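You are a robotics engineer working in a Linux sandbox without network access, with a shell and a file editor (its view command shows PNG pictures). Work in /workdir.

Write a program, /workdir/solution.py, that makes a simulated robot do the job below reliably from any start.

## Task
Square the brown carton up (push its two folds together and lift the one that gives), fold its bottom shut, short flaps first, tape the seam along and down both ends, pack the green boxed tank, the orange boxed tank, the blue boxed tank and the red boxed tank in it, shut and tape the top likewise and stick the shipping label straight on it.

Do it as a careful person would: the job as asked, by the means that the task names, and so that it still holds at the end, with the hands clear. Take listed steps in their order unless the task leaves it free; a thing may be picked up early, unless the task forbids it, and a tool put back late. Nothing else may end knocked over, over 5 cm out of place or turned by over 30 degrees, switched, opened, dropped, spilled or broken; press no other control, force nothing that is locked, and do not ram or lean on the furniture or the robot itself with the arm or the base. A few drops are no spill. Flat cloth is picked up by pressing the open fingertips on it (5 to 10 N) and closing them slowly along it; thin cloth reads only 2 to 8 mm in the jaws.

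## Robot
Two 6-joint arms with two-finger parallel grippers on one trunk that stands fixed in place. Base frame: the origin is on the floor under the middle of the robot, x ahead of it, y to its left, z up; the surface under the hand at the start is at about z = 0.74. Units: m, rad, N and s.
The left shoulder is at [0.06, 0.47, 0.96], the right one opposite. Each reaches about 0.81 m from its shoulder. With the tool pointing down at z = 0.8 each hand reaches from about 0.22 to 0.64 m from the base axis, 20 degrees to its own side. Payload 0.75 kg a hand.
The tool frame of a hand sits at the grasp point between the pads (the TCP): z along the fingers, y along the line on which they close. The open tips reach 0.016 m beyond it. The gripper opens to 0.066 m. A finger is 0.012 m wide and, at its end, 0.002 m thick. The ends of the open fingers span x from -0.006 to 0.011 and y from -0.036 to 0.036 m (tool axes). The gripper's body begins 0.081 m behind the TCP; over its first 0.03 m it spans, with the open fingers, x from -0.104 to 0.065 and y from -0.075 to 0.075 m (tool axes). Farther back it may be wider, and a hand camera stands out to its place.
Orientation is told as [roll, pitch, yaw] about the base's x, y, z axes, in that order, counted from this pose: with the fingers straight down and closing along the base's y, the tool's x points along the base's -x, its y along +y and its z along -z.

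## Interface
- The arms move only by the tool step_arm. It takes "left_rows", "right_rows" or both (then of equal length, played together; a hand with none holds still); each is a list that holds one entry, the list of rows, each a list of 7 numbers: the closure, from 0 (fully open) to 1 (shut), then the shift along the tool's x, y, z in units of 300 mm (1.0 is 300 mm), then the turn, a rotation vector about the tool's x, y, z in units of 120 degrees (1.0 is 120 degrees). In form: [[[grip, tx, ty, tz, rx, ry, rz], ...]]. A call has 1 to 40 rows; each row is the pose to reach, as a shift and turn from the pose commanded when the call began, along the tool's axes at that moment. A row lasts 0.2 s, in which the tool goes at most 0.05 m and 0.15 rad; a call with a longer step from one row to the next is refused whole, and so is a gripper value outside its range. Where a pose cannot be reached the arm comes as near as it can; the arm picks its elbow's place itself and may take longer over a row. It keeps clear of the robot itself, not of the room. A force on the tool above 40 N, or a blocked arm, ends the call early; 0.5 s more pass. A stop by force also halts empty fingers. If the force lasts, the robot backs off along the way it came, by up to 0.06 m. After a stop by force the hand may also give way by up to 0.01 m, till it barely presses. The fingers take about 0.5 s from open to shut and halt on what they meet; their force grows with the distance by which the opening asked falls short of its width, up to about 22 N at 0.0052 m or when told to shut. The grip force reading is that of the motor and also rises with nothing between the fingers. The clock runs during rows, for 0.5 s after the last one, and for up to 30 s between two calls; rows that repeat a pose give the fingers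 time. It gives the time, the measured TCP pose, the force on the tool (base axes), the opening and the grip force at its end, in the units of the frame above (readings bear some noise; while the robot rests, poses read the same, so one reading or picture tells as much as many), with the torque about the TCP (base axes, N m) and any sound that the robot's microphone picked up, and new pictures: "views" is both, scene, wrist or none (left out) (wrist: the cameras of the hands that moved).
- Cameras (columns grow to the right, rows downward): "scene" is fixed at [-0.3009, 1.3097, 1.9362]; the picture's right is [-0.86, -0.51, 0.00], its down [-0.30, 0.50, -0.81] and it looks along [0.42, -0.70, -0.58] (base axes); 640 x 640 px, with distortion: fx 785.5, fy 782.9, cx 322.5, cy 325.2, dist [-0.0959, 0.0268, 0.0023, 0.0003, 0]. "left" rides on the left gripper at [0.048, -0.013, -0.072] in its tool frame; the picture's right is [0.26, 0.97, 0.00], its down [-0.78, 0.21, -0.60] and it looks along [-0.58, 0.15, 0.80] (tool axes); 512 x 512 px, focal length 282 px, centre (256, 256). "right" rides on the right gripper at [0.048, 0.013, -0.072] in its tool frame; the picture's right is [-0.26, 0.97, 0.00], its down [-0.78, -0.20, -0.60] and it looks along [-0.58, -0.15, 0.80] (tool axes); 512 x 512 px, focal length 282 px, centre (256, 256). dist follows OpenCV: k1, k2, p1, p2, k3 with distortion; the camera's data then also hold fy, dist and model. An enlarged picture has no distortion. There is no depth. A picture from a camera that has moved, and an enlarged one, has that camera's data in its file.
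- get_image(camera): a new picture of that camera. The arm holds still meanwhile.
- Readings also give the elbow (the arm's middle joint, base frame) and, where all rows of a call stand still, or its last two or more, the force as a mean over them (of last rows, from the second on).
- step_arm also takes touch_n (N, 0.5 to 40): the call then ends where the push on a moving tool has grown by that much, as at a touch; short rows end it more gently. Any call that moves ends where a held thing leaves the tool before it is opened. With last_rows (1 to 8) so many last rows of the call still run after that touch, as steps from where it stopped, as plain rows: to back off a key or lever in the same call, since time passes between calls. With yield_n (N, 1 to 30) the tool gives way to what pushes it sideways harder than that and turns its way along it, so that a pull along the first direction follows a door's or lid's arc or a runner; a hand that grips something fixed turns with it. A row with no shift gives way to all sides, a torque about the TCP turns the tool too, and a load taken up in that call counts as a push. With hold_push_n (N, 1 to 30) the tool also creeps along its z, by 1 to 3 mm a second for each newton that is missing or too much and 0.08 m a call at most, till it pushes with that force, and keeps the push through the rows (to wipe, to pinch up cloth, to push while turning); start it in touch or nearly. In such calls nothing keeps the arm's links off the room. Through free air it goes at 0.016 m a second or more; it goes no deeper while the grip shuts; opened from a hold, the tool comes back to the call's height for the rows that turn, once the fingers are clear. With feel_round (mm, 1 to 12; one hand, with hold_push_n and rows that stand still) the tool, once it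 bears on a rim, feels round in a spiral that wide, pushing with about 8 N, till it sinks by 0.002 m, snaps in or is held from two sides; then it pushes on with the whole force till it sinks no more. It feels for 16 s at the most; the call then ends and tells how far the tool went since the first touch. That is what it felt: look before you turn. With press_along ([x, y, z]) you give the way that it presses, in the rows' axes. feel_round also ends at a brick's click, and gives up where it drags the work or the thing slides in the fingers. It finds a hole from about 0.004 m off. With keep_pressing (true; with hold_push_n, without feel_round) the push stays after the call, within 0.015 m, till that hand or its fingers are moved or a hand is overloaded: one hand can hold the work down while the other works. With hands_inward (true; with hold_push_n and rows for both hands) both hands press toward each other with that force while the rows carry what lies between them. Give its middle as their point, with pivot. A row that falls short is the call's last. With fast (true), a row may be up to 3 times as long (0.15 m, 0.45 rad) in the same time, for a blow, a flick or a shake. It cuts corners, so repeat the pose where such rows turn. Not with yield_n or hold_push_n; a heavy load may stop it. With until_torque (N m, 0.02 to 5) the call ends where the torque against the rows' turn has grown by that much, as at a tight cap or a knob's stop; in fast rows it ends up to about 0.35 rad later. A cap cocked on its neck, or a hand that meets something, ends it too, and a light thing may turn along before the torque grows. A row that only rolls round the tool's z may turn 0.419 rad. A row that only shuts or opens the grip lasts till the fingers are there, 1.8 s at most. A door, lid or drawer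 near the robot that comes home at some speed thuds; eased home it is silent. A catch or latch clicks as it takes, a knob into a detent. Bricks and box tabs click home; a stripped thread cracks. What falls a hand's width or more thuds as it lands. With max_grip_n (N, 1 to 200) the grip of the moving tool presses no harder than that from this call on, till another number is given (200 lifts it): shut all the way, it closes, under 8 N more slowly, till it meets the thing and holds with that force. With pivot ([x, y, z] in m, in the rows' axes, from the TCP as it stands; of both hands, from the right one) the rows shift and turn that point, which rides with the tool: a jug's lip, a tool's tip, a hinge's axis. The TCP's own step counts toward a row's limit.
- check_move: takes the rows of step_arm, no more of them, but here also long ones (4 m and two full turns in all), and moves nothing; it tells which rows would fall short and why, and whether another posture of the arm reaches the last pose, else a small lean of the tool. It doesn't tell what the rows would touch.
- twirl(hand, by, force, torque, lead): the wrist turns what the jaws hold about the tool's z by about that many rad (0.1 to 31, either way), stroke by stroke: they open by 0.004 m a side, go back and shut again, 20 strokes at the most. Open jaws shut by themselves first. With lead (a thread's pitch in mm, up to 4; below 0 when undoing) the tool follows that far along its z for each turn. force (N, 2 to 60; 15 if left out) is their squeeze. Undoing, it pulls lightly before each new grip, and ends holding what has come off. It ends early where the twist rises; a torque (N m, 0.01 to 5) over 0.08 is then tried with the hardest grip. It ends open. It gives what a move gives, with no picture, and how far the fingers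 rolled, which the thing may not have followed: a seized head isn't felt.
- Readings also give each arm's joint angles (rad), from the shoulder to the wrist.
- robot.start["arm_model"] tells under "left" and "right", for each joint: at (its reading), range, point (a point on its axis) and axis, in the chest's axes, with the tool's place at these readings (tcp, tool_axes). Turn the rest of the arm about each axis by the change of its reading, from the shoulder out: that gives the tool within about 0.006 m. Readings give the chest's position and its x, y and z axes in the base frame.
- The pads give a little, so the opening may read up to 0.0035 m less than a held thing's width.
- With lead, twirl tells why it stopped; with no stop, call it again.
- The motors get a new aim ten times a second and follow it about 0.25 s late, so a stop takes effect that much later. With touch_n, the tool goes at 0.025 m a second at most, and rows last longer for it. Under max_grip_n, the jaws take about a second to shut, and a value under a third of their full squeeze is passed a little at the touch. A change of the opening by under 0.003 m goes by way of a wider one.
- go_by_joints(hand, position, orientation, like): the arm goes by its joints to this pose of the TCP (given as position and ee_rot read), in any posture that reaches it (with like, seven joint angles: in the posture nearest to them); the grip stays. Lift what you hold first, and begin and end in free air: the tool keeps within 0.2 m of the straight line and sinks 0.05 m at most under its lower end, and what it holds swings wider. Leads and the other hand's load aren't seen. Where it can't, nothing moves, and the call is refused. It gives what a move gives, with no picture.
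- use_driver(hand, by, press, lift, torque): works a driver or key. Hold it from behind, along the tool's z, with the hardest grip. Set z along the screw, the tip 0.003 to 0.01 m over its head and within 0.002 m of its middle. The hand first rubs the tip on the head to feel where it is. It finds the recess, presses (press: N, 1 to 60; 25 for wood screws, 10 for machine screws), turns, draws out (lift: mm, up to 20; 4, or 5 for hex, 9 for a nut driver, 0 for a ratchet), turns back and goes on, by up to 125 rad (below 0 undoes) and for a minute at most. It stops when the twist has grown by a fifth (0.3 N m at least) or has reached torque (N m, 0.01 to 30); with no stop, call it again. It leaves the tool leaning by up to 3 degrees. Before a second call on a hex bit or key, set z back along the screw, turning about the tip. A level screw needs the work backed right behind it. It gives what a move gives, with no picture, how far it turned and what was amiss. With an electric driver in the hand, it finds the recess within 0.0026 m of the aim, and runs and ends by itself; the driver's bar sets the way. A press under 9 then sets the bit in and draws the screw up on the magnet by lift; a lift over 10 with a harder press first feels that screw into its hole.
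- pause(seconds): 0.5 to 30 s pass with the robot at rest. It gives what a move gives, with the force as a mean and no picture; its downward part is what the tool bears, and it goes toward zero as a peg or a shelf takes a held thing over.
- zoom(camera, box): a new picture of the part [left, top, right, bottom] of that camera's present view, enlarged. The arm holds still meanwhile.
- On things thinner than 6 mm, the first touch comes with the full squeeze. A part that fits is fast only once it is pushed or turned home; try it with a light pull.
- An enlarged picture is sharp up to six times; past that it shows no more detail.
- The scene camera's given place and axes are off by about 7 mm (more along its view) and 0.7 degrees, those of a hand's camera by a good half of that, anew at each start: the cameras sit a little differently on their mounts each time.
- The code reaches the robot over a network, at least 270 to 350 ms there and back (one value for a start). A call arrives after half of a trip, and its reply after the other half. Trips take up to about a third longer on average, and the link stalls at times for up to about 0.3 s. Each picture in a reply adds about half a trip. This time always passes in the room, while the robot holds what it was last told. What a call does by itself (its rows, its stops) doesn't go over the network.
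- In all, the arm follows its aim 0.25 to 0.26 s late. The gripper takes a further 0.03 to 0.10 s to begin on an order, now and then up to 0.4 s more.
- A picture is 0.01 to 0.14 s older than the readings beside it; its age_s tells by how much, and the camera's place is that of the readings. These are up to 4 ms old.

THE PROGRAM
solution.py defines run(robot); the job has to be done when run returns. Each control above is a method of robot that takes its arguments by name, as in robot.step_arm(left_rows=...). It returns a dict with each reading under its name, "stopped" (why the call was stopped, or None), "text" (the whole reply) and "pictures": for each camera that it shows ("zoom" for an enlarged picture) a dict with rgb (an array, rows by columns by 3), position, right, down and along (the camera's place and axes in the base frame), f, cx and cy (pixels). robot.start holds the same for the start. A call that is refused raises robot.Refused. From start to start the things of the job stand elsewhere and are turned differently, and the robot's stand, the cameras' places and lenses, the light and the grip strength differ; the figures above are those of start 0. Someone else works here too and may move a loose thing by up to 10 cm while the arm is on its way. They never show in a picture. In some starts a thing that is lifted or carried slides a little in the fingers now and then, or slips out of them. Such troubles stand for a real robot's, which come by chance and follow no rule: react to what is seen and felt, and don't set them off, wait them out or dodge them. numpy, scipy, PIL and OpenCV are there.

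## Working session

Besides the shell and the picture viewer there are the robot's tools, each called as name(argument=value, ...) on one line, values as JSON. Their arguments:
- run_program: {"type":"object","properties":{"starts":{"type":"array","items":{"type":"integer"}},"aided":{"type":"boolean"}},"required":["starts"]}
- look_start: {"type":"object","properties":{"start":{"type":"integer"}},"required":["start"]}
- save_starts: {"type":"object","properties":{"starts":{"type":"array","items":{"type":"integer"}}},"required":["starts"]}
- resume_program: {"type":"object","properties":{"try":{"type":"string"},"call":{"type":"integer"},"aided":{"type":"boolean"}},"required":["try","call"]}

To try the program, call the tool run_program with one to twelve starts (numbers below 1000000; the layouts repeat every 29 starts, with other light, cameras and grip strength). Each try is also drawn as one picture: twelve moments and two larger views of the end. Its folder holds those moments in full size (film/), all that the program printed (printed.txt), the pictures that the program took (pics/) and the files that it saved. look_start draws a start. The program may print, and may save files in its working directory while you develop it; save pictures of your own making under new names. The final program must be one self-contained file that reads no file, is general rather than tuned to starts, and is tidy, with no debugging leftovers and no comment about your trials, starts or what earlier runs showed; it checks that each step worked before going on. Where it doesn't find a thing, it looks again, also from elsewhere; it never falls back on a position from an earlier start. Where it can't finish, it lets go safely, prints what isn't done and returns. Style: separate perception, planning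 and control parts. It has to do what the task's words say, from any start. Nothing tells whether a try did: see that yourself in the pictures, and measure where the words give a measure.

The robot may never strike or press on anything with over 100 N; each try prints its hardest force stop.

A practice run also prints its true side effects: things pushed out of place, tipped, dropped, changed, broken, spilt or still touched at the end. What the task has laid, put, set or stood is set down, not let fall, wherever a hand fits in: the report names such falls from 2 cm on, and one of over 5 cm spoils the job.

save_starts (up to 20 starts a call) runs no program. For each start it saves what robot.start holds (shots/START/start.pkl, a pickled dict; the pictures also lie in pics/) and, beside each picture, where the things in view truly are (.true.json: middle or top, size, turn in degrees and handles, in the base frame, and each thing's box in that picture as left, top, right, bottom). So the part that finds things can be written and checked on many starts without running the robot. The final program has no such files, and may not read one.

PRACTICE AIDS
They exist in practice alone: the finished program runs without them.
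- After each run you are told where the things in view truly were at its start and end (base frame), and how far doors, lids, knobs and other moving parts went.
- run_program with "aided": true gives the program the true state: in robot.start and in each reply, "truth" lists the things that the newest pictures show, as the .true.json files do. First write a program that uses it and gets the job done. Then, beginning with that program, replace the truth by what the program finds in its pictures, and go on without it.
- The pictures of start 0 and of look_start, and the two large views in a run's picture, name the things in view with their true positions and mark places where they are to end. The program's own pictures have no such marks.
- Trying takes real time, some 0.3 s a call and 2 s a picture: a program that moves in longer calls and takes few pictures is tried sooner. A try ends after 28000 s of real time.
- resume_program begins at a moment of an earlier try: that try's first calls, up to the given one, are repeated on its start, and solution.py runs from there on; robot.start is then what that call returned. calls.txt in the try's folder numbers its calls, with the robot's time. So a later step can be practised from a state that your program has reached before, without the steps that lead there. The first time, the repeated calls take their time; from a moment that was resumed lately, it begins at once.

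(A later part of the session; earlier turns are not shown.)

run_program(starts=[59,60,67,74,69,65,42,44,46], aided=true)

```text
start 59: the program ran to its end; ended at 1114 s after 517 calls; force stops 0; side effects: none; picture: runs/062_start59/film.png
truly, at the start (base frame, m): brown carton middle [0.43, 0.015, 0.742], turned -75.0 degrees; boxed tank middle [0.417, 0.205, 0.761], turned 3.0 degrees; brown carton inside top [0.387, 0.004, 0.823], turned -75.0 degrees; boxed tank middle [0.393, 0.326, 0.761], turned 123.0 degrees; boxed tank middle [0.58, 0.212, 0.761], turned -79.0 degrees; boxed tank middle [0.534, 0.356, 0.761], turned 113.0 degrees; shipping label middle [0.602, -0.51, 0.815], turned -105.0 degrees; brown carton front bottom flap middle [0.342, -0.009, 0.742], turned to 0.0 degrees (shut 90.0, open 0.0); brown carton left wall middle [0.418, 0.059, 0.748], turned to 2.0 degrees (shut 90.0, open 0.0); brown carton left bottom flap middle [0.334, 0.036, 0.748], turned to 0.0 degrees (shut 90.0, open 0.0); brown carton left top flap middle [0.502, 0.082, 0.748], turned to 0.0 degrees (shut 90.0, open 0.0); brown carton back bottom flap middle [0.384, -0.163, 0.751], turned to 0.0 degrees (shut 90.0, open 0.0); brown carton front top flap middle [0.518, 0.039, 0.742], turned to 0.0 degrees (shut 90.0, open 0.0); brown carton back wall middle [0.472, -0.139, 0.751], turned to 178.0 degrees (shut 90.0, open 0.0); leaflet middle [0.734, 0.21, 0.873], turned -90.0 degrees; spray mask middle [0.425, 0.57, 0.754], turned -89.0 degrees
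truly, at the end (base frame, m): brown carton middle [0.345, -0.122, 0.792], turned 137.0 degrees; shipping label middle [0.388, -0.101, 0.845], turned 47.0 degrees; brown carton right top flap middle [0.336, -0.001, 0.839], turned to 89.9 degrees (shut 90.0, open 0.0); brown carton front top flap middle [0.373, -0.092, 0.843], turned to 90.2 degrees (shut 90.0, open 0.0); brown carton back top flap middle [0.424, -0.028, 0.843], turned to 90.1 degrees (shut 90.0, open 0.0); brown carton left top flap middle [0.461, -0.119, 0.839], turned to 89.9 degrees (shut 90.0, open 0.0); brown carton right wall middle [0.305, 0.026, 0.792], turned to 87.6 degrees (shut 90.0, open 0.0); brown carton back wall middle [0.451, 0.002, 0.792], turned to 92.4 degrees (shut 90.0, open 0.0); brown carton left wall middle [0.492, -0.146, 0.792], turned to 87.6 degrees (shut 90.0, open 0.0); red tape gun middle [0.586, -0.35, 0.769], turned -1.0 degrees
truly, parts that move: brown carton front bottom flap turns from 90 (shut) to 0 (open) degrees: 0 at the start, -1.5 to 90.3 on the way, 90 at the end; brown carton left wall turns from 90 (shut) to 0 (open) degrees: 2 at the start, 2 to 132 on the way, 87.6 at the end; brown carton left bottom flap turns from 90 (shut) to 0 (open) degrees: 0 at the start, -0.2 to 126.1 on the way, 89.7 at the end; brown carton left top flap turns from 90 (shut) to 0 (open) degrees: 0 at the start, 0 to 123.2 on the way, 89.9 at the end; brown carton back bottom flap turns from 90 (shut) to 0 (open) degrees: 0 at the start, 0 to 90.3 on the way, 90 at the end; brown carton front top flap turns from 90 (shut) to 0 (open) degrees: 0 at the start, -33.5 to 90.3 on the way, 90.2 at the end; brown carton back wall turns from 90 (shut) to 0 (open) degrees: 178 at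 the start, 48 to 178 on the way, 92.4 at the end; brown carton back top flap turns from 90 (shut) to 0 (open) degrees: 0 at the start, -34.1 to 90.3 on the way, 90.1 at the end

start 60: the program ran to its end; ended at 1095 s after 506 calls; force stops 0; side effects: none; picture: runs/062_start60/film.png
truly, at the start (base frame, m): brown carton middle [0.462, 0.035, 0.742], turned -101.0 degrees; boxed tank middle [0.369, 0.257, 0.761], turned -93.0 degrees; brown carton inside top [0.419, 0.043, 0.823], turned -101.0 degrees; boxed tank middle [0.403, 0.398, 0.761], turned -126.0 degrees; boxed tank middle [0.48, 0.229, 0.761], turned -20.0 degrees; boxed tank middle [0.527, 0.382, 0.761], turned 98.0 degrees; shipping label middle [0.596, -0.482, 0.815], turned -89.0 degrees; brown carton back bottom flap middle [0.343, -0.105, 0.751], turned to 0.0 degrees (shut 90.0, open 0.0); brown carton left bottom flap middle [0.385, 0.095, 0.748], turned to 0.0 degrees (shut 90.0, open 0.0); brown carton front bottom flap middle [0.373, 0.052, 0.742], turned to 0.0 degrees (shut 90.0, open 0.0); brown carton back wall middle [0.432, -0.122, 0.751], turned to 178.0 degrees (shut 90.0, open 0.0); brown carton left wall middle [0.471, 0.079, 0.748], turned to 2.0 degrees (shut 90.0, open 0.0); brown carton back top flap middle [0.522, -0.14, 0.751], turned to 0.0 degrees (shut 90.0, open 0.0); spray mask middle [0.425, 0.62, 0.754], turned -89.0 degrees; brown carton left top flap middle [0.557, 0.063, 0.748], turned to 0.0 degrees (shut 90.0, open 0.0); brown carton front top flap middle [0.552, 0.018, 0.742], turned to 0.0 degrees (shut 90.0, open 0.0)
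truly, at the end (base frame, m): brown carton middle [0.351, -0.131, 0.792], turned 137.0 degrees; shipping label middle [0.395, -0.11, 0.845], turned 47.0 degrees; brown carton right top flap middle [0.342, -0.009, 0.839], turned to 89.9 degrees (shut 90.0, open 0.0); brown carton back top flap middle [0.43, -0.036, 0.843], turned to 90.1 degrees (shut 90.0, open 0.0); brown carton front top flap middle [0.378, -0.101, 0.843], turned to 90.2 degrees (shut 90.0, open 0.0); brown carton left top flap middle [0.466, -0.128, 0.839], turned to 89.9 degrees (shut 90.0, open 0.0); brown carton right wall middle [0.311, 0.018, 0.792], turned to 87.6 degrees (shut 90.0, open 0.0); brown carton back wall middle [0.457, -0.006, 0.792], turned to 92.4 degrees (shut 90.0, open 0.0); brown carton left wall middle [0.497, -0.155, 0.792], turned to 87.6 degrees (shut 90.0, open 0.0); red tape gun middle [0.612, -0.295, 0.769], turned -2.0 degrees
truly, parts that move: brown carton back bottom flap turns from 90 (shut) to 0 (open) degrees: 0 at the start, -0.1 to 90.3 on the way, 90 at the end; brown carton left bottom flap turns from 90 (shut) to 0 (open) degrees: 0 at the start, -0.3 to 124.7 on the way, 89.7 at the end; brown carton front bottom flap turns from 90 (shut) to 0 (open) degrees: 0 at the start, -1.3 to 90.3 on the way, 90 at the end; brown carton back wall turns from 90 (shut) to 0 (open) degrees: 178 at the start, 45 to 178 on the way, 92.4 at the end; brown carton left wall turns from 90 (shut) to 0 (open) degrees: 2 at the start, 2 to 135 on the way, 87.6 at the end; brown carton back top flap turns from 90 (shut) to 0 (open) degrees: 0 at the start, -34.2 to 90.3 on the way, 90.1 at the end; brown carton left top flap turns from 90 (shut) to 0 (open) degrees: 0 at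 the start, 0 to 125.8 on the way, 89.9 at the end; brown carton front top flap turns from 90 (shut) to 0 (open) degrees: 0 at the start, -33.4 to 90.3 on the way, 90.2 at the end

start 67: the program ran to its end; ended at 1090 s after 516 calls; force stops 0; side effects: none; picture: runs/062_start67/film.png
truly, at the start (base frame, m): brown carton middle [0.44, 0.07, 0.742], turned -90.0 degrees; boxed tank middle [0.35, 0.275, 0.761], turned 3.0 degrees; boxed tank middle [0.35, 0.37, 0.761], turned -2.0 degrees; boxed tank middle [0.497, 0.275, 0.761], turned -3.0 degrees; boxed tank middle [0.494, 0.432, 0.761], turned 137.0 degrees; shipping label middle [0.555, -0.45, 0.815], turned -90.0 degrees; brown carton back bottom flap middle [0.349, -0.09, 0.751], turned to 0.0 degrees (shut 90.0, open 0.0); brown carton front bottom flap middle [0.349, 0.07, 0.742], turned to 0.0 degrees (shut 90.0, open 0.0); brown carton left bottom flap middle [0.353, 0.115, 0.748], turned to 0.0 degrees (shut 90.0, open 0.0); brown carton right bottom flap middle [0.353, -0.135, 0.745], turned to -0.0 degrees (shut 90.0, open 0.0); brown carton back wall middle [0.44, -0.09, 0.751], turned to 178.0 degrees (shut 90.0, open 0.0); brown carton left wall middle [0.44, 0.115, 0.748], turned to 2.0 degrees (shut 90.0, open 0.0); brown carton right wall middle [0.44, -0.135, 0.745], turned to 2.0 degrees (shut 90.0, open 0.0); brown carton back top flap middle [0.531, -0.09, 0.751], turned to 0.0 degrees (shut 90.0, open 0.0); brown carton front top flap middle [0.531, 0.07, 0.742], turned to 0.0 degrees (shut 90.0, open 0.0); brown carton left top flap middle [0.527, 0.115, 0.748], turned to 0.0 degrees (shut 90.0, open 0.0)
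truly, at the end (base frame, m): brown carton middle [0.348, -0.132, 0.792], turned 137.0 degrees; shipping label middle [0.395, -0.115, 0.845], turned 46.0 degrees; brown carton right top flap middle [0.339, -0.01, 0.839], turned to 89.9 degrees (shut 90.0, open 0.0); brown carton back top flap middle [0.427, -0.037, 0.843], turned to 90.1 degrees (shut 90.0, open 0.0); brown carton front top flap middle [0.376, -0.102, 0.843], turned to 90.1 degrees (shut 90.0, open 0.0); brown carton left top flap middle [0.464, -0.129, 0.839], turned to 89.9 degrees (shut 90.0, open 0.0); brown carton right wall middle [0.308, 0.017, 0.792], turned to 87.6 degrees (shut 90.0, open 0.0); brown carton back wall middle [0.454, -0.007, 0.792], turned to 92.4 degrees (shut 90.0, open 0.0); brown carton left wall middle [0.495, -0.155, 0.792], turned to 87.6 degrees (shut 90.0, open 0.0); red tape gun middle [0.458, -0.324, 0.769], turned 1.0 degrees; label feeder middle [0.581, -0.45, 0.777], turned -90.0 degrees
truly, parts that move: brown carton back bottom flap turns from 90 (shut) to 0 (open) degrees: 0 at the start, -0.1 to 90.3 on the way, 90 at the end; brown carton front bottom flap turns from 90 (shut) to 0 (open) degrees: 0 at the start, -1.4 to 90.3 on the way, 90 at the end; brown carton left bottom flap turns from 90 (shut) to 0 (open) degrees: 0 at the start, 0 to 125.8 on the way, 89.7 at the end; brown carton right bottom flap turns from 90 (shut) to 0 (open) degrees: -0 at the start, -0 to 127.5 on the way, 89.7 at the end; brown carton back wall turns from 90 (shut) to 0 (open) degrees: 178 at the start, 45 to 178 on the way, 92.4 at the end; brown carton left wall turns from 90 (shut) to 0 (open) degrees: 2 at the start, 2 to 135 on the way, 87.6 at the end; brown carton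 right wall turns from 90 (shut) to 0 (open) degrees: 2 at the start, 2 to 135 on the way, 87.6 at the end; brown carton back top flap turns from 90 (shut) to 0 (open) degrees: 0 at the start, -33.8 to 90.3 on the way, 90.1 at the end

start 74: the program ran to its end; ended at 1234 s after 576 calls; force stops 0; side effects: none; picture: runs/062_start74/film.png
truly, at the start (base frame, m): brown carton middle [0.358, 0.056, 0.742], turned -76.0 degrees; boxed tank middle [0.357, 0.273, 0.761], turned -12.0 degrees; brown carton inside top [0.314, 0.045, 0.823], turned -76.0 degrees; boxed tank middle [0.366, 0.408, 0.761], turned 89.0 degrees; boxed tank middle [0.498, 0.264, 0.761], turned 5.0 degrees; boxed tank middle [0.497, 0.388, 0.761], turned -107.0 degrees; shipping label middle [0.592, -0.463, 0.815], turned -100.0 degrees; brown carton back wall middle [0.396, -0.099, 0.751], turned to 178.0 degrees (shut 90.0, open 0.0); brown carton back bottom flap middle [0.307, -0.121, 0.751], turned to 0.0 degrees (shut 90.0, open 0.0); brown carton front bottom flap middle [0.269, 0.034, 0.742], turned to 0.0 degrees (shut 90.0, open 0.0); brown carton left wall middle [0.347, 0.1, 0.748], turned to 2.0 degrees (shut 90.0, open 0.0); brown carton left bottom flap middle [0.262, 0.079, 0.748], turned to 0.0 degrees (shut 90.0, open 0.0); brown carton back top flap middle [0.484, -0.078, 0.751], turned to 0.0 degrees (shut 90.0, open 0.0); brown carton front top flap middle [0.446, 0.078, 0.742], turned to 0.0 degrees (shut 90.0, open 0.0); brown carton left top flap middle [0.432, 0.12, 0.748], turned to 0.0 degrees (shut 90.0, open 0.0); red tape gun middle [0.492, -0.287, 0.769], turned 1.0 degrees
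truly, at the end (base frame, m): brown carton middle [0.356, -0.117, 0.792], turned 138.0 degrees; shipping label middle [0.399, -0.098, 0.845], turned 47.0 degrees; brown carton right top flap middle [0.347, 0.004, 0.839], turned to 89.9 degrees (shut 90.0, open 0.0); brown carton front top flap middle [0.384, -0.087, 0.843], turned to 90.2 degrees (shut 90.0, open 0.0); brown carton back top flap middle [0.435, -0.023, 0.843], turned to 90.1 degrees (shut 90.0, open 0.0); brown carton left top flap middle [0.472, -0.114, 0.839], turned to 89.9 degrees (shut 90.0, open 0.0); brown carton right wall middle [0.316, 0.031, 0.792], turned to 87.7 degrees (shut 90.0, open 0.0); brown carton back wall middle [0.462, 0.007, 0.792], turned to 92.3 degrees (shut 90.0, open 0.0); brown carton left wall middle [0.503, -0.14, 0.792], turned to 87.7 degrees (shut 90.0, open 0.0); red tape gun middle [0.493, -0.29, 0.769], turned -6.0 degrees
truly, parts that move: brown carton back wall turns from 90 (shut) to 0 (open) degrees: 178 at the start, 45.2 to 178 on the way, 92.3 at the end; brown carton back bottom flap turns from 90 (shut) to 0 (open) degrees: 0 at the start, 0 to 90.3 on the way, 90 at the end; brown carton front bottom flap turns from 90 (shut) to 0 (open) degrees: 0 at the start, -1.3 to 90.3 on the way, 90 at the end; brown carton left wall turns from 90 (shut) to 0 (open) degrees: 2 at the start, 2 to 134.8 on the way, 87.7 at the end; brown carton left bottom flap turns from 90 (shut) to 0 (open) degrees: 0 at the start, 0 to 124.8 on the way, 89.7 at the end; brown carton back top flap turns from 90 (shut) to 0 (open) degrees: 0 at the start, -31.7 to 90.3 on the way, 90.1 at the end; brown carton front top flap turns from 90 (shut) to 0 (open) degrees: 0 at the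 start, -34.1 to 90.3 on the way, 90.2 at the end; brown carton left top flap turns from 90 (shut) to 0 (open) degrees: 0 at the start, 0 to 125.2 on the way, 89.9 at the end

start 69: the program ran to its end; ended at 1320 s after 615 calls; force stops 0; side effects: none; picture: runs/062_start69/film.png
truly, at the start (base frame, m): brown carton middle [0.44, 0.02, 0.742], turned -90.0 degrees; boxed tank middle [0.35, 0.225, 0.761], turned 3.0 degrees; brown carton inside top [0.395, 0.02, 0.823], turned -90.0 degrees; boxed tank middle [0.344, 0.394, 0.761], turned 19.0 degrees; boxed tank middle [0.457, 0.23, 0.761], turned -84.0 degrees; boxed tank middle [0.524, 0.378, 0.761], turned 100.0 degrees; shipping label middle [0.555, -0.5, 0.815], turned -90.0 degrees; brown carton back bottom flap middle [0.349, -0.14, 0.751], turned to 0.0 degrees (shut 90.0, open 0.0); brown carton back wall middle [0.44, -0.14, 0.751], turned to 178.0 degrees (shut 90.0, open 0.0); brown carton front bottom flap middle [0.349, 0.02, 0.742], turned to 0.0 degrees (shut 90.0, open 0.0); brown carton left bottom flap middle [0.353, 0.065, 0.748], turned to 0.0 degrees (shut 90.0, open 0.0); brown carton left wall middle [0.44, 0.065, 0.748], turned to 2.0 degrees (shut 90.0, open 0.0); brown carton back top flap middle [0.531, -0.14, 0.751], turned to 0.0 degrees (shut 90.0, open 0.0); brown carton front top flap middle [0.531, 0.02, 0.742], turned to 0.0 degrees (shut 90.0, open 0.0); brown carton left top flap middle [0.527, 0.065, 0.748], turned to 0.0 degrees (shut 90.0, open 0.0); red tape gun middle [0.459, -0.366, 0.769], turned 2.0 degrees
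truly, at the end (base frame, m): brown carton middle [0.356, -0.133, 0.792], turned 139.0 degrees; shipping label middle [0.402, -0.116, 0.845], turned 48.0 degrees; brown carton right top flap middle [0.344, -0.011, 0.839], turned to 89.9 degrees (shut 90.0, open 0.0); brown carton front top flap middle [0.383, -0.102, 0.843], turned to 90.2 degrees (shut 90.0, open 0.0); brown carton back top flap middle [0.432, -0.036, 0.843], turned to 90.0 degrees (shut 90.0, open 0.0); brown carton left top flap middle [0.472, -0.127, 0.839], turned to 89.9 degrees (shut 90.0, open 0.0); brown carton right wall middle [0.312, 0.015, 0.792], turned to 87.6 degrees (shut 90.0, open 0.0); brown carton back wall middle [0.459, -0.005, 0.792], turned to 92.4 degrees (shut 90.0, open 0.0); brown carton left wall middle [0.503, -0.152, 0.792], turned to 87.6 degrees (shut 90.0, open 0.0); red tape gun middle [0.466, -0.372, 0.769], turned -2.0 degrees
truly, parts that move: brown carton back bottom flap turns from 90 (shut) to 0 (open) degrees: 0 at the start, 0 to 90.3 on the way, 90 at the end; brown carton back wall turns from 90 (shut) to 0 (open) degrees: 178 at the start, 45 to 178 on the way, 92.4 at the end; brown carton front bottom flap turns from 90 (shut) to 0 (open) degrees: 0 at the start, -1.3 to 90.3 on the way, 90 at the end; brown carton left bottom flap turns from 90 (shut) to 0 (open) degrees: 0 at the start, -0.3 to 127.1 on the way, 89.7 at the end; brown carton left wall turns from 90 (shut) to 0 (open) degrees: 2 at the start, 2 to 135 on the way, 87.6 at the end; brown carton back top flap turns from 90 (shut) to 0 (open) degrees: 0 at the start, -33.1 to 90.3 on the way, 90 at the end; brown carton front top flap turns from 90 (shut) to 0 (open) degrees: 0 at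 the start, -34.6 to 90.3 on the way, 90.2 at the end; brown carton left top flap turns from 90 (shut) to 0 (open) degrees: 0 at the start, 0 to 125.8 on the way, 89.9 at the end
Setback: the roller doesn't bear on the carton.

start 65: the program ran to its end; ended at 1067 s after 514 calls; force stops 0; side effects: none; picture: runs/062_start65/film.png
truly, at the start (base frame, m): brown carton middle [0.44, 0.07, 0.742], turned -90.0 degrees; boxed tank middle [0.35, 0.275, 0.761], turned 3.0 degrees; brown carton inside top [0.395, 0.07, 0.823], turned -90.0 degrees; boxed tank middle [0.305, 0.422, 0.761], turned 118.0 degrees; boxed tank middle [0.497, 0.275, 0.761], turned -3.0 degrees; boxed tank middle [0.497, 0.37, 0.761], turned 2.0 degrees; shipping label middle [0.555, -0.45, 0.815], turned -90.0 degrees; brown carton back bottom flap middle [0.349, -0.09, 0.751], turned to 0.0 degrees (shut 90.0, open 0.0); brown carton front bottom flap middle [0.349, 0.07, 0.742], turned to 0.0 degrees (shut 90.0, open 0.0); brown carton back wall middle [0.44, -0.09, 0.751], turned to 178.0 degrees (shut 90.0, open 0.0); brown carton left bottom flap middle [0.353, 0.115, 0.748], turned to 0.0 degrees (shut 90.0, open 0.0); brown carton left wall middle [0.44, 0.115, 0.748], turned to 2.0 degrees (shut 90.0, open 0.0); leaflet middle [0.684, 0.26, 0.873], turned -90.0 degrees; brown carton left top flap middle [0.527, 0.115, 0.748], turned to 0.0 degrees (shut 90.0, open 0.0); brown carton back top flap middle [0.531, -0.09, 0.751], turned to 0.0 degrees (shut 90.0, open 0.0); brown carton front top flap middle [0.531, 0.07, 0.742], turned to 0.0 degrees (shut 90.0, open 0.0)
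truly, at the end (base frame, m): brown carton middle [0.351, -0.129, 0.792], turned 137.0 degrees; shipping label middle [0.396, -0.111, 0.845], turned 46.0 degrees; brown carton right top flap middle [0.342, -0.008, 0.839], turned to 89.9 degrees (shut 90.0, open 0.0); brown carton back top flap middle [0.43, -0.035, 0.843], turned to 90.1 degrees (shut 90.0, open 0.0); brown carton front top flap middle [0.379, -0.099, 0.843], turned to 90.2 degrees (shut 90.0, open 0.0); brown carton left top flap middle [0.467, -0.127, 0.839], turned to 89.9 degrees (shut 90.0, open 0.0); brown carton right wall middle [0.311, 0.019, 0.792], turned to 87.8 degrees (shut 90.0, open 0.0); brown carton back wall middle [0.458, -0.005, 0.792], turned to 92.2 degrees (shut 90.0, open 0.0); brown carton left wall middle [0.498, -0.153, 0.792], turned to 87.8 degrees (shut 90.0, open 0.0); red tape gun middle [0.461, -0.324, 0.769], turned 1.0 degrees
truly, parts that move: brown carton back bottom flap turns from 90 (shut) to 0 (open) degrees: 0 at the start, -0.1 to 90.3 on the way, 90 at the end; brown carton front bottom flap turns from 90 (shut) to 0 (open) degrees: 0 at the start, -1.3 to 90.3 on the way, 90 at the end; brown carton back wall turns from 90 (shut) to 0 (open) degrees: 178 at the start, 45 to 178 on the way, 92.2 at the end; brown carton left bottom flap turns from 90 (shut) to 0 (open) degrees: 0 at the start, 0 to 127.2 on the way, 89.7 at the end; brown carton left wall turns from 90 (shut) to 0 (open) degrees: 2 at the start, 2 to 135 on the way, 87.8 at the end; brown carton left top flap turns from 90 (shut) to 0 (open) degrees: 0 at the start, 0 to 126.5 on the way, 89.9 at the end; brown carton back top flap turns from 90 (shut) to 0 (open) degrees: 0 at the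 start, -33.8 to 90.3 on the way, 90.1 at the end; brown carton front top flap turns from 90 (shut) to 0 (open) degrees: 0 at the start, -34 to 90.3 on the way, 90.2 at the end

start 42: the program ran to its end; ended at 1123 s after 545 calls; force stops 0; side effects: none; picture: runs/062_start42/film.png
truly, at the start (base frame, m): brown carton middle [0.423, -0.003, 0.742], turned -87.0 degrees; boxed tank middle [0.368, 0.202, 0.761], turned 86.0 degrees; brown carton inside top [0.379, -0.005, 0.823], turned -87.0 degrees; boxed tank middle [0.348, 0.344, 0.761], turned 31.0 degrees; boxed tank middle [0.499, 0.198, 0.761], turned 163.0 degrees; boxed tank middle [0.463, 0.34, 0.761], turned -90.0 degrees; shipping label middle [0.466, -0.521, 0.815], turned -85.0 degrees; leaflet middle [0.686, 0.22, 0.873], turned -90.0 degrees; brown carton back bottom flap middle [0.34, -0.167, 0.751], turned to 0.0 degrees (shut 90.0, open 0.0); spray mask middle [0.445, 0.57, 0.754], turned -88.0 degrees; spray mask middle [0.515, 0.57, 0.754], turned -92.0 degrees; brown carton front bottom flap middle [0.332, -0.007, 0.742], turned to 0.0 degrees (shut 90.0, open 0.0); brown carton left bottom flap middle [0.334, 0.038, 0.748], turned to 0.0 degrees (shut 90.0, open 0.0); spray mask middle [0.375, 0.57, 0.754], turned -89.0 degrees; spray mask middle [0.585, 0.57, 0.754], turned -90.0 degrees; brown carton right bottom flap middle [0.346, -0.212, 0.745], turned to -0.0 degrees (shut 90.0, open 0.0)
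truly, at the end (base frame, m): brown carton middle [0.349, -0.131, 0.792], turned 137.0 degrees; shipping label middle [0.393, -0.111, 0.845], turned 47.0 degrees; brown carton right top flap middle [0.342, -0.011, 0.839], turned to 89.9 degrees (shut 90.0, open 0.0); brown carton front top flap middle [0.377, -0.101, 0.843], turned to 90.2 degrees (shut 90.0, open 0.0); brown carton back top flap middle [0.431, -0.039, 0.843], turned to 90.1 degrees (shut 90.0, open 0.0); brown carton left top flap middle [0.466, -0.13, 0.839], turned to 89.9 degrees (shut 90.0, open 0.0); brown carton right wall middle [0.312, 0.017, 0.792], turned to 89.0 degrees (shut 90.0, open 0.0); brown carton back wall middle [0.459, -0.01, 0.792], turned to 91.0 degrees (shut 90.0, open 0.0); brown carton left wall middle [0.496, -0.157, 0.792], turned to 89.0 degrees (shut 90.0, open 0.0); red tape gun middle [0.485, -0.349, 0.769], turned -3.0 degrees
truly, parts that move: brown carton back bottom flap turns from 90 (shut) to 0 (open) degrees: 0 at the start, -1 to 90.3 on the way, 90 at the end; brown carton front bottom flap turns from 90 (shut) to 0 (open) degrees: 0 at the start, -2 to 90.3 on the way, 90 at the end; brown carton left bottom flap turns from 90 (shut) to 0 (open) degrees: 0 at the start, 0 to 125.9 on the way, 89.7 at the end; brown carton right bottom flap turns from 90 (shut) to 0 (open) degrees: -0 at the start, -0 to 127.4 on the way, 89.7 at the end; brown carton left top flap turns from 90 (shut) to 0 (open) degrees: 0 at the start, 0 to 126.1 on the way, 89.9 at the end; brown carton left wall turns from 90 (shut) to 0 (open) degrees: 2 at the start, 2 to 135 on the way, 89 at the end; brown carton front top flap turns from 90 (shut) to 0 (open) degrees: 0 at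 the start, -32.6 to 90.3 on the way, 90.2 at the end; brown carton back top flap turns from 90 (shut) to 0 (open) degrees: 0 at the start, -33.3 to 90.3 on the way, 90.1 at the end

start 44: the program ran to its end; ended at 95 s after 45 calls; force stops 0; side effects: none; picture: runs/062_start44/film.png
truly, at the start (base frame, m): brown carton middle [0.465, -0.042, 0.742], turned -91.0 degrees; boxed tank middle [0.406, 0.229, 0.761], turned 169.0 degrees; brown carton inside top [0.421, -0.041, 0.823], turned -91.0 degrees; boxed tank middle [0.364, 0.344, 0.761], turned 10.0 degrees; boxed tank middle [0.547, 0.175, 0.761], turned -3.0 degrees; boxed tank middle [0.512, 0.34, 0.761], turned -6.0 degrees; shipping label middle [0.605, -0.55, 0.815], turned -90.0 degrees; brown carton back bottom flap middle [0.372, -0.2, 0.751], turned to 0.0 degrees (shut 90.0, open 0.0); brown carton front bottom flap middle [0.374, -0.04, 0.742], turned to 0.0 degrees (shut 90.0, open 0.0); brown carton left bottom flap middle [0.379, 0.005, 0.748], turned to 0.0 degrees (shut 90.0, open 0.0); brown carton back wall middle [0.464, -0.201, 0.751], turned to 178.0 degrees (shut 90.0, open 0.0); brown carton left wall middle [0.466, 0.004, 0.748], turned to 2.0 degrees (shut 90.0, open 0.0); brown carton back top flap middle [0.555, -0.203, 0.751], turned to 0.0 degrees (shut 90.0, open 0.0); brown carton front top flap middle [0.557, -0.043, 0.742], turned to 0.0 degrees (shut 90.0, open 0.0); brown carton left top flap middle [0.553, 0.003, 0.748], turned to 0.0 degrees (shut 90.0, open 0.0); spray mask middle [0.425, 0.52, 0.754], turned -89.0 degrees
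truly, at the end (base frame, m): brown carton middle [0.465, -0.042, 0.742], turned -91.0 degrees; boxed tank middle [0.406, 0.229, 0.761], turned 169.0 degrees; brown carton inside top [0.421, -0.041, 0.823], turned -91.0 degrees; boxed tank middle [0.364, 0.344, 0.761], turned 10.0 degrees; boxed tank middle [0.547, 0.175, 0.761], turned -3.0 degrees; boxed tank middle [0.512, 0.34, 0.761], turned -6.0 degrees; shipping label middle [0.605, -0.55, 0.815], turned -90.0 degrees; red tape gun middle [0.509, -0.416, 0.769], turned 2.0 degrees; label feeder middle [0.631, -0.55, 0.777], turned -90.0 degrees; brown carton right bottom flap middle [0.376, -0.245, 0.745], turned to -0.0 degrees (shut 90.0, open 0.0); brown carton right wall middle [0.463, -0.247, 0.745], turned to 2.0 degrees (shut 90.0, open 0.0); brown carton right top flap middle [0.55, -0.248, 0.745], turned to -0.0 degrees (shut 90.0, open 0.0); brown carton back bottom flap middle [0.372, -0.2, 0.751], turned to 0.0 degrees (shut 90.0, open 0.0); brown carton back wall middle [0.464, -0.201, 0.751], turned to 178.0 degrees (shut 90.0, open 0.0); spray mask middle [0.425, 0.52, 0.754], turned -89.0 degrees; green t-shirt middle [0.301, -0.855, 0.778], its own corners (two of the hem, then the upper outer ends) [[0.331, -0.877, 0.745], [0.273, -0.867, 0.745], [0.206, -0.886, 0.745], [0.351, -0.811, 0.745]], the middle of its top edge [0.266, -0.85, 0.804], 18% lying open
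truly, parts that move: brown carton back bottom flap turns from 90 (shut) to 0 (open) degrees: 0 at the start, 0 to 0 on the way, 0 at the end; brown carton front bottom flap turns from 90 (shut) to 0 (open) degrees: 0 at the start, 0 to 0 on the way, 0 at the end; brown carton left bottom flap turns from 90 (shut) to 0 (open) degrees: 0 at the start, 0 to 0 on the way, 0 at the end; brown carton back wall turns from 90 (shut) to 0 (open) degrees: 178 at the start, 178 to 178 on the way, 178 at the end; brown carton left wall turns from 90 (shut) to 0 (open) degrees: 2 at the start, 2 to 2 on the way, 2 at the end; brown carton back top flap turns from 90 (shut) to 0 (open) degrees: 0 at the start, 0 to 0 on the way, 0 at the end; brown carton front top flap turns from 90 (shut) to 0 (open) degrees: 0 at the start, 0 to 0 on the way, 0 at the end; brown carton left top flap turns from 90 (shut) to 0 (open) degrees: 0 at the start, 0 to 0 on the way, 0 at the end

start 46: the program ran to its end; ended at 968 s after 442 calls; force stops 2, the hardest at 47 N; side effects: order carton back top is still touched; picture: runs/062_start46/film.png
truly, at the start (base frame, m): brown carton middle [0.388, 0.067, 0.742], turned -97.0 degrees; boxed tank middle [0.338, 0.277, 0.761], turned -7.0 degrees; brown carton inside top [0.344, 0.073, 0.823], turned -97.0 degrees; boxed tank middle [0.332, 0.389, 0.761], turned 172.0 degrees; boxed tank middle [0.479, 0.264, 0.761], turned -25.0 degrees; boxed tank middle [0.476, 0.402, 0.761], turned 106.0 degrees; shipping label middle [0.599, -0.458, 0.815], turned -85.0 degrees; brown carton back bottom flap middle [0.278, -0.08, 0.751], turned to 0.0 degrees (shut 90.0, open 0.0); brown carton back wall middle [0.369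, -0.091, 0.751], turned to 178.0 degrees (shut 90.0, open 0.0); leaflet middle [0.687, 0.26, 0.873], turned -90.0 degrees; brown carton front bottom flap middle [0.298, 0.079, 0.742], turned to 0.0 degrees (shut 90.0, open 0.0); brown carton left bottom flap middle [0.307, 0.123, 0.748], turned to 0.0 degrees (shut 90.0, open 0.0); brown carton left wall middle [0.394, 0.112, 0.748], turned to 2.0 degrees (shut 90.0, open 0.0); brown carton back top flap middle [0.459, -0.103, 0.751], turned to 0.0 degrees (shut 90.0, open 0.0); spray mask middle [0.445, 0.62, 0.754], turned -88.0 degrees; spray mask middle [0.515, 0.62, 0.754], turned -92.0 degrees
truly, at the end (base frame, m): brown carton middle [0.34, -0.151, 0.792], turned 140.0 degrees; boxed tank middle [0.45, -0.155, 0.768], turned 41.0 degrees; boxed tank middle [0.353, -0.07, 0.768], turned 41.0 degrees; boxed tank middle [0.4, -0.121, 0.767], turned -132.0 degrees; boxed tank middle [0.368, -0.079, 0.808], turned 48.0 degrees; shipping label middle [0.599, -0.458, 0.815], turned -85.0 degrees; brown carton back top flap middle [0.444, -0.02, 0.884], turned to -5.6 degrees (shut 90.0, open 0.0); brown carton right top flap middle [0.321, -0.026, 0.862], turned to 56.0 degrees (shut 90.0, open 0.0); brown carton front top flap middle [0.333, -0.16, 0.882], turned to -16.7 degrees (shut 90.0, open 0.0); brown carton back wall middle [0.442, -0.023, 0.792], turned to 92.3 degrees (shut 90.0, open 0.0); brown carton left top flap middle [0.457, -0.145, 0.85], turned to 73.9 degrees (shut 90.0, open 0.0); brown carton right wall middle [0.294, -0.005, 0.792], turned to 87.7 degrees (shut 90.0, open 0.0); brown carton back bottom flap middle [0.415, -0.054, 0.742], turned to 90.0 degrees (shut 90.0, open 0.0);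 brown carton right bottom flap middle [0.326, -0.03, 0.745], turned to 89.7 degrees (shut 90.0, open 0.0); brown carton left wall middle [0.488, -0.169, 0.792], turned to 87.7 degrees (shut 90.0, open 0.0); brown carton left bottom flap middle [0.456, -0.144, 0.745], turned to 89.7 degrees (shut 90.0, open 0.0)
truly, parts that move: brown carton back bottom flap turns from 90 (shut) to 0 (open) degrees: 0 at the start, 0 to 90.3 on the way, 90 at the end; brown carton back wall turns from 90 (shut) to 0 (open) degrees: 178 at the start, 45 to 178 on the way, 92.3 at the end; brown carton front bottom flap turns from 90 (shut) to 0 (open) degrees: 0 at the start, -1.3 to 90.3 on the way, 90 at the end; brown carton left bottom flap turns from 90 (shut) to 0 (open) degrees: 0 at the start, 0 to 126.8 on the way, 89.7 at the end; brown carton left wall turns from 90 (shut) to 0 (open) degrees: 2 at the start, 2 to 135 on the way, 87.7 at the end; brown carton back top flap turns from 90 (shut) to 0 (open) degrees: 0 at the start, -33.6 to 5.2 on the way, -5.6 at the end; brown carton left top flap turns from 90 (shut) to 0 (open) degrees: 0 at the start, 0 to 125.5 on the way, 73.9 at the end; brown carton front top flap turns from 90 (shut) to 0 (open) degrees: 0 at the start, -33.7 to 3.2 on the way, -16.7 at the end
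Setback: stopped in row 6 (left hand): the force on the tool passed its limit at 47 N (the readings are from after the stop); the commanded pose is now the measured one.
```

```bash
cd /workdir; cp -r src old/src_062; ./v.py log 062; ./v.py calls 062:46 'stow_tank' alwkf | cut -c1-170
```

```text
42 | S0@0 | S1@39 edge 250 | S2@120 | S3@173 | S4@237 | S5@267 | S6@379 | S7@428 | S8@492 | S9@545
44 | S0@0 | FAIL 45 Trouble("the orange tank isn't to be seen") survey:121 find:72
46 | S0@0 | S1@37 edge 250 | S2@119 | S3@172 | S4@236 | S5@266 | S6@374 | SETBACK 413 stopped in row 6 (left hand): the force on the tool passed its limit a shut_flaps:457 fold_long_flaps:332 | FAIL 442 Trouble('stopped in row 6 (left hand): the force on the tool passed its limit at 47 N (the readings are from after the stop); the commanded pose is now the measured one') shut_top:599 shut_flaps:458 fold_long_flaps:332 move:1309 play:1346
59 | S0@0 | S1@37 edge 305 | S2@93 | S3@148 | S4@210 | S5@240 | S6@352 | S7@401 | S8@468 | S9@517
60 | S0@0 | S1@37 edge 305 | S2@92 | S3@145 | S4@206 | S5@236 | S6@336 | S7@385 | S8@451 | S9@506
65 | S0@0 | S1@37 edge 250 | S2@92 | S3@145 | S4@208 | S5@238 | S6@353 | S7@402 | S8@465 | S9@514
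67 | S0@0 | S1@37 edge 255 | S2@92 | S3@145 | S4@210 | S5@240 | S6@350 | S7@399 | S8@464 | S9@516
69 | S0@0 | S1@37 edge 245 | S2@133 | S3@186 | S4@250 | S5@280 | S6@396 | S7@445 | SETBACK 486 the roller doesn't bear on the carton tape_seam:447 run_tape:425 roll:417 | S8@563 | S9@615
74 | S0@0 | S1@37 edge 245 | S2@147 | S3@202 | S4@266 | S5@296 | S6@412 | S7@461 | S8@526 | S9@576
# 46
301 560 K-11,-36,194/-2 L-39,-36,203 w50.4 F8,7,-2  
302 561 K-9,-36,29/-1 L-38,-37,33 w50.4 F0,0,2  
303 564 K-11,-36,27/-1 L-40,-37,31 w50.4 F-1,-1,1  
304 566 K-12,-35,6/-1 L-41,-36,9 w50.4 F-1,-2,2  
305 566 K-11,-33,-15/-1 L-40,-34,-12 w50.4 F3,5,1  
306 566 K-12,-34,-24/-1 L-41,-35,-21 w50.4 F6,4,4  
307 570 K-12,-33,-25/-1 L-40,-34,-25 w58.5 F5,3,2  
308 571 K-12,-33,-25/-1 L-42,-34,27 w58.5 F0,-2,-3  
309 572 K-12,-33,-25/-1 L-44,-36,197 w58.5 F0,0,-2  
322 560 K-12,-33,-25/-1 K-12,31,191/-10 L-40,35,194 w53.8 F5,5,-2  
323 561 K-12,-33,-25/-1 K-10,29,35/-10 L-38,32,34 w53.8 F-1,0,1  
324 564 K-12,-33,-25/-1 K-11,32,33/-11 L-39,34,32 w53.8 F2,2,1  
325 564 K-12,-33,-25/-1 K-12,32,32/-10 L-40,34,32 w53.8 F-3,-3,-2  
326 564 K-12,-33,-25/-1 K-13,32,35/-10 L-41,35,33 w53.8 F-7,-6,-3  
327 566 K-12,-33,-25/-1 K-14,32,19/-10 L-42,35,18 w53.8 F0,0,2  
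328 566 K-12,-33,-25/-1 K-14,32,1/-10 L-41,35,0 w53.8 F-1,-1,2  
329 566 K-12,-87,-24/-11 K-17,-33,3/-11 L-47,-35,1 w53.8 F7,8,0  
330 566 K-12,-86,-24/-11 K-13,41,-4/-11 L-42,39,-6 w53.8 F-7,-6,-3  
331 566 K-12,-86,-24/-11 K-14,41,-11/-10 L-42,39,-14 w53.8 F-1,-1,2  
332 570 K-12,-86,-24/-11 K-13,41,-24/-11 L-43,40,-13 w57.7 F-1,0,1  
333 571 K-12,-86,-24/-11 K-13,41,-24/-10 L-44,40,36 w57.7 F0,-1,-4  
334 572 K-12,-86,-24/-11 K-13,41,-24/-10 L-41,41,192 w57.7 F-4,-3,0  
344 560 K-12,-86,-24/-11 K-13,41,-24/-10 K-18,-24,201/1 L-41,-24,211 w50.1 F7,8,-3  
345 561 K-12,-86,-24/-11 K-13,41,-24/-10 K-13,-27,36/1 L-38,-28,40 w50.1 F1,0,2  
346 564 K-12,-86,-24/-11 K-13,41,-24/-10 K-18,-27,37/1 L-43,-27,42 w50.1 F1,0,0  
347 564 K-12,-86,-24/-11 K-13,41,-24/-10 K-13,-23,28/1 L-38,-23,31 w50.1 F-9,-8,-2  
348 564 K-12,-86,-24/-11 K-13,41,-24/-10 K-17,-27,37/1 L-42,-27,42 w50.1 F0,0,-3  
349 566 K-12,-86,-24/-11 K-13,41,-24/-10 K-16,-28,20/2 L-41,-29,24 w50.1 F-1,-1,1  
350 566 K-14,-87,-24/-10 K-12,41,-24/-11 K-18,-29,14/2 L-44,-31,18 w50.1 F0,0,10  
351 570 K-14,-89,-24/-9 K-12,41,-24/-10 K-21,-27,-25/-2 L-41,-29,7 w58.2 F-1,-1,2  
352 571 K-14,-89,-24/-9 K-12,41,-24/-10 K-21,-27,-25/-2 L-42,-28,42 w58.2 F-2,-2,-3  
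353 572 K-14,-90,-24/-9 K-13,41,-24/-10 K-22,-28,-25/-2 L-41,-27,211 w58.2 F-1,-1,-2  
366 560 K-14,-90,-24/-9 K-13,41,-24/-10 K-22,-28,-25/-2 K-16,31,194/0 L-41,30,204 w50.1 F6,6,-3  
367 561 K-14,-89,-24/-9 K-12,41,-24/-10 K-21,-27,-25/-2 K-10,28,27/1 L-38,26,31 w50.1 F-1,-1,1  
368 564 K-14,-89,-24/-9 K-12,41,-24/-10 K-21,-27,-25/-2 K-12,30,26/0 L-39,28,30 w50.1 F-1,-1,1  
369 564 K-14,-89,-24/-9 K-12,41,-24/-10 K-21,-27,-25/-2 K-14,29,29/0 L-42,28,33 w50.1 F7,6,-1  
370 564 K-14,-89,-24/-9 K-12,41,-24/-10 K-21,-27,-25/-2 K-12,30,25/0 L-39,29,28 w50.1 F0,-1,0  
371 566 K-14,-89,-24/-9 K-14,44,-24/-9 K-21,-27,-25/-1 K-14,31,17/1 L-42,29,20 w50.4 F6,3,11  
372 570 K-14,-89,-24/-9 K-13,42,-24/-9 K-21,-27,-25/-1 K-14,27,17/-1 L-40,29,9 w58.2 F-1,0,2  
373 571 K-14,-89,-24/-9 K-14,43,-24/-9 K-21,-27,-25/-1 K-14,28,17/-2 L-39,29,26 w58.2 F0,0,-3  
374 572 K-14,-89,-24/-9 K-13,42,-24/-9 K-21,-28,-25/-1 K-14,28,17/-1 L-41,30,197 w58.2 F-1,0,-2  
```

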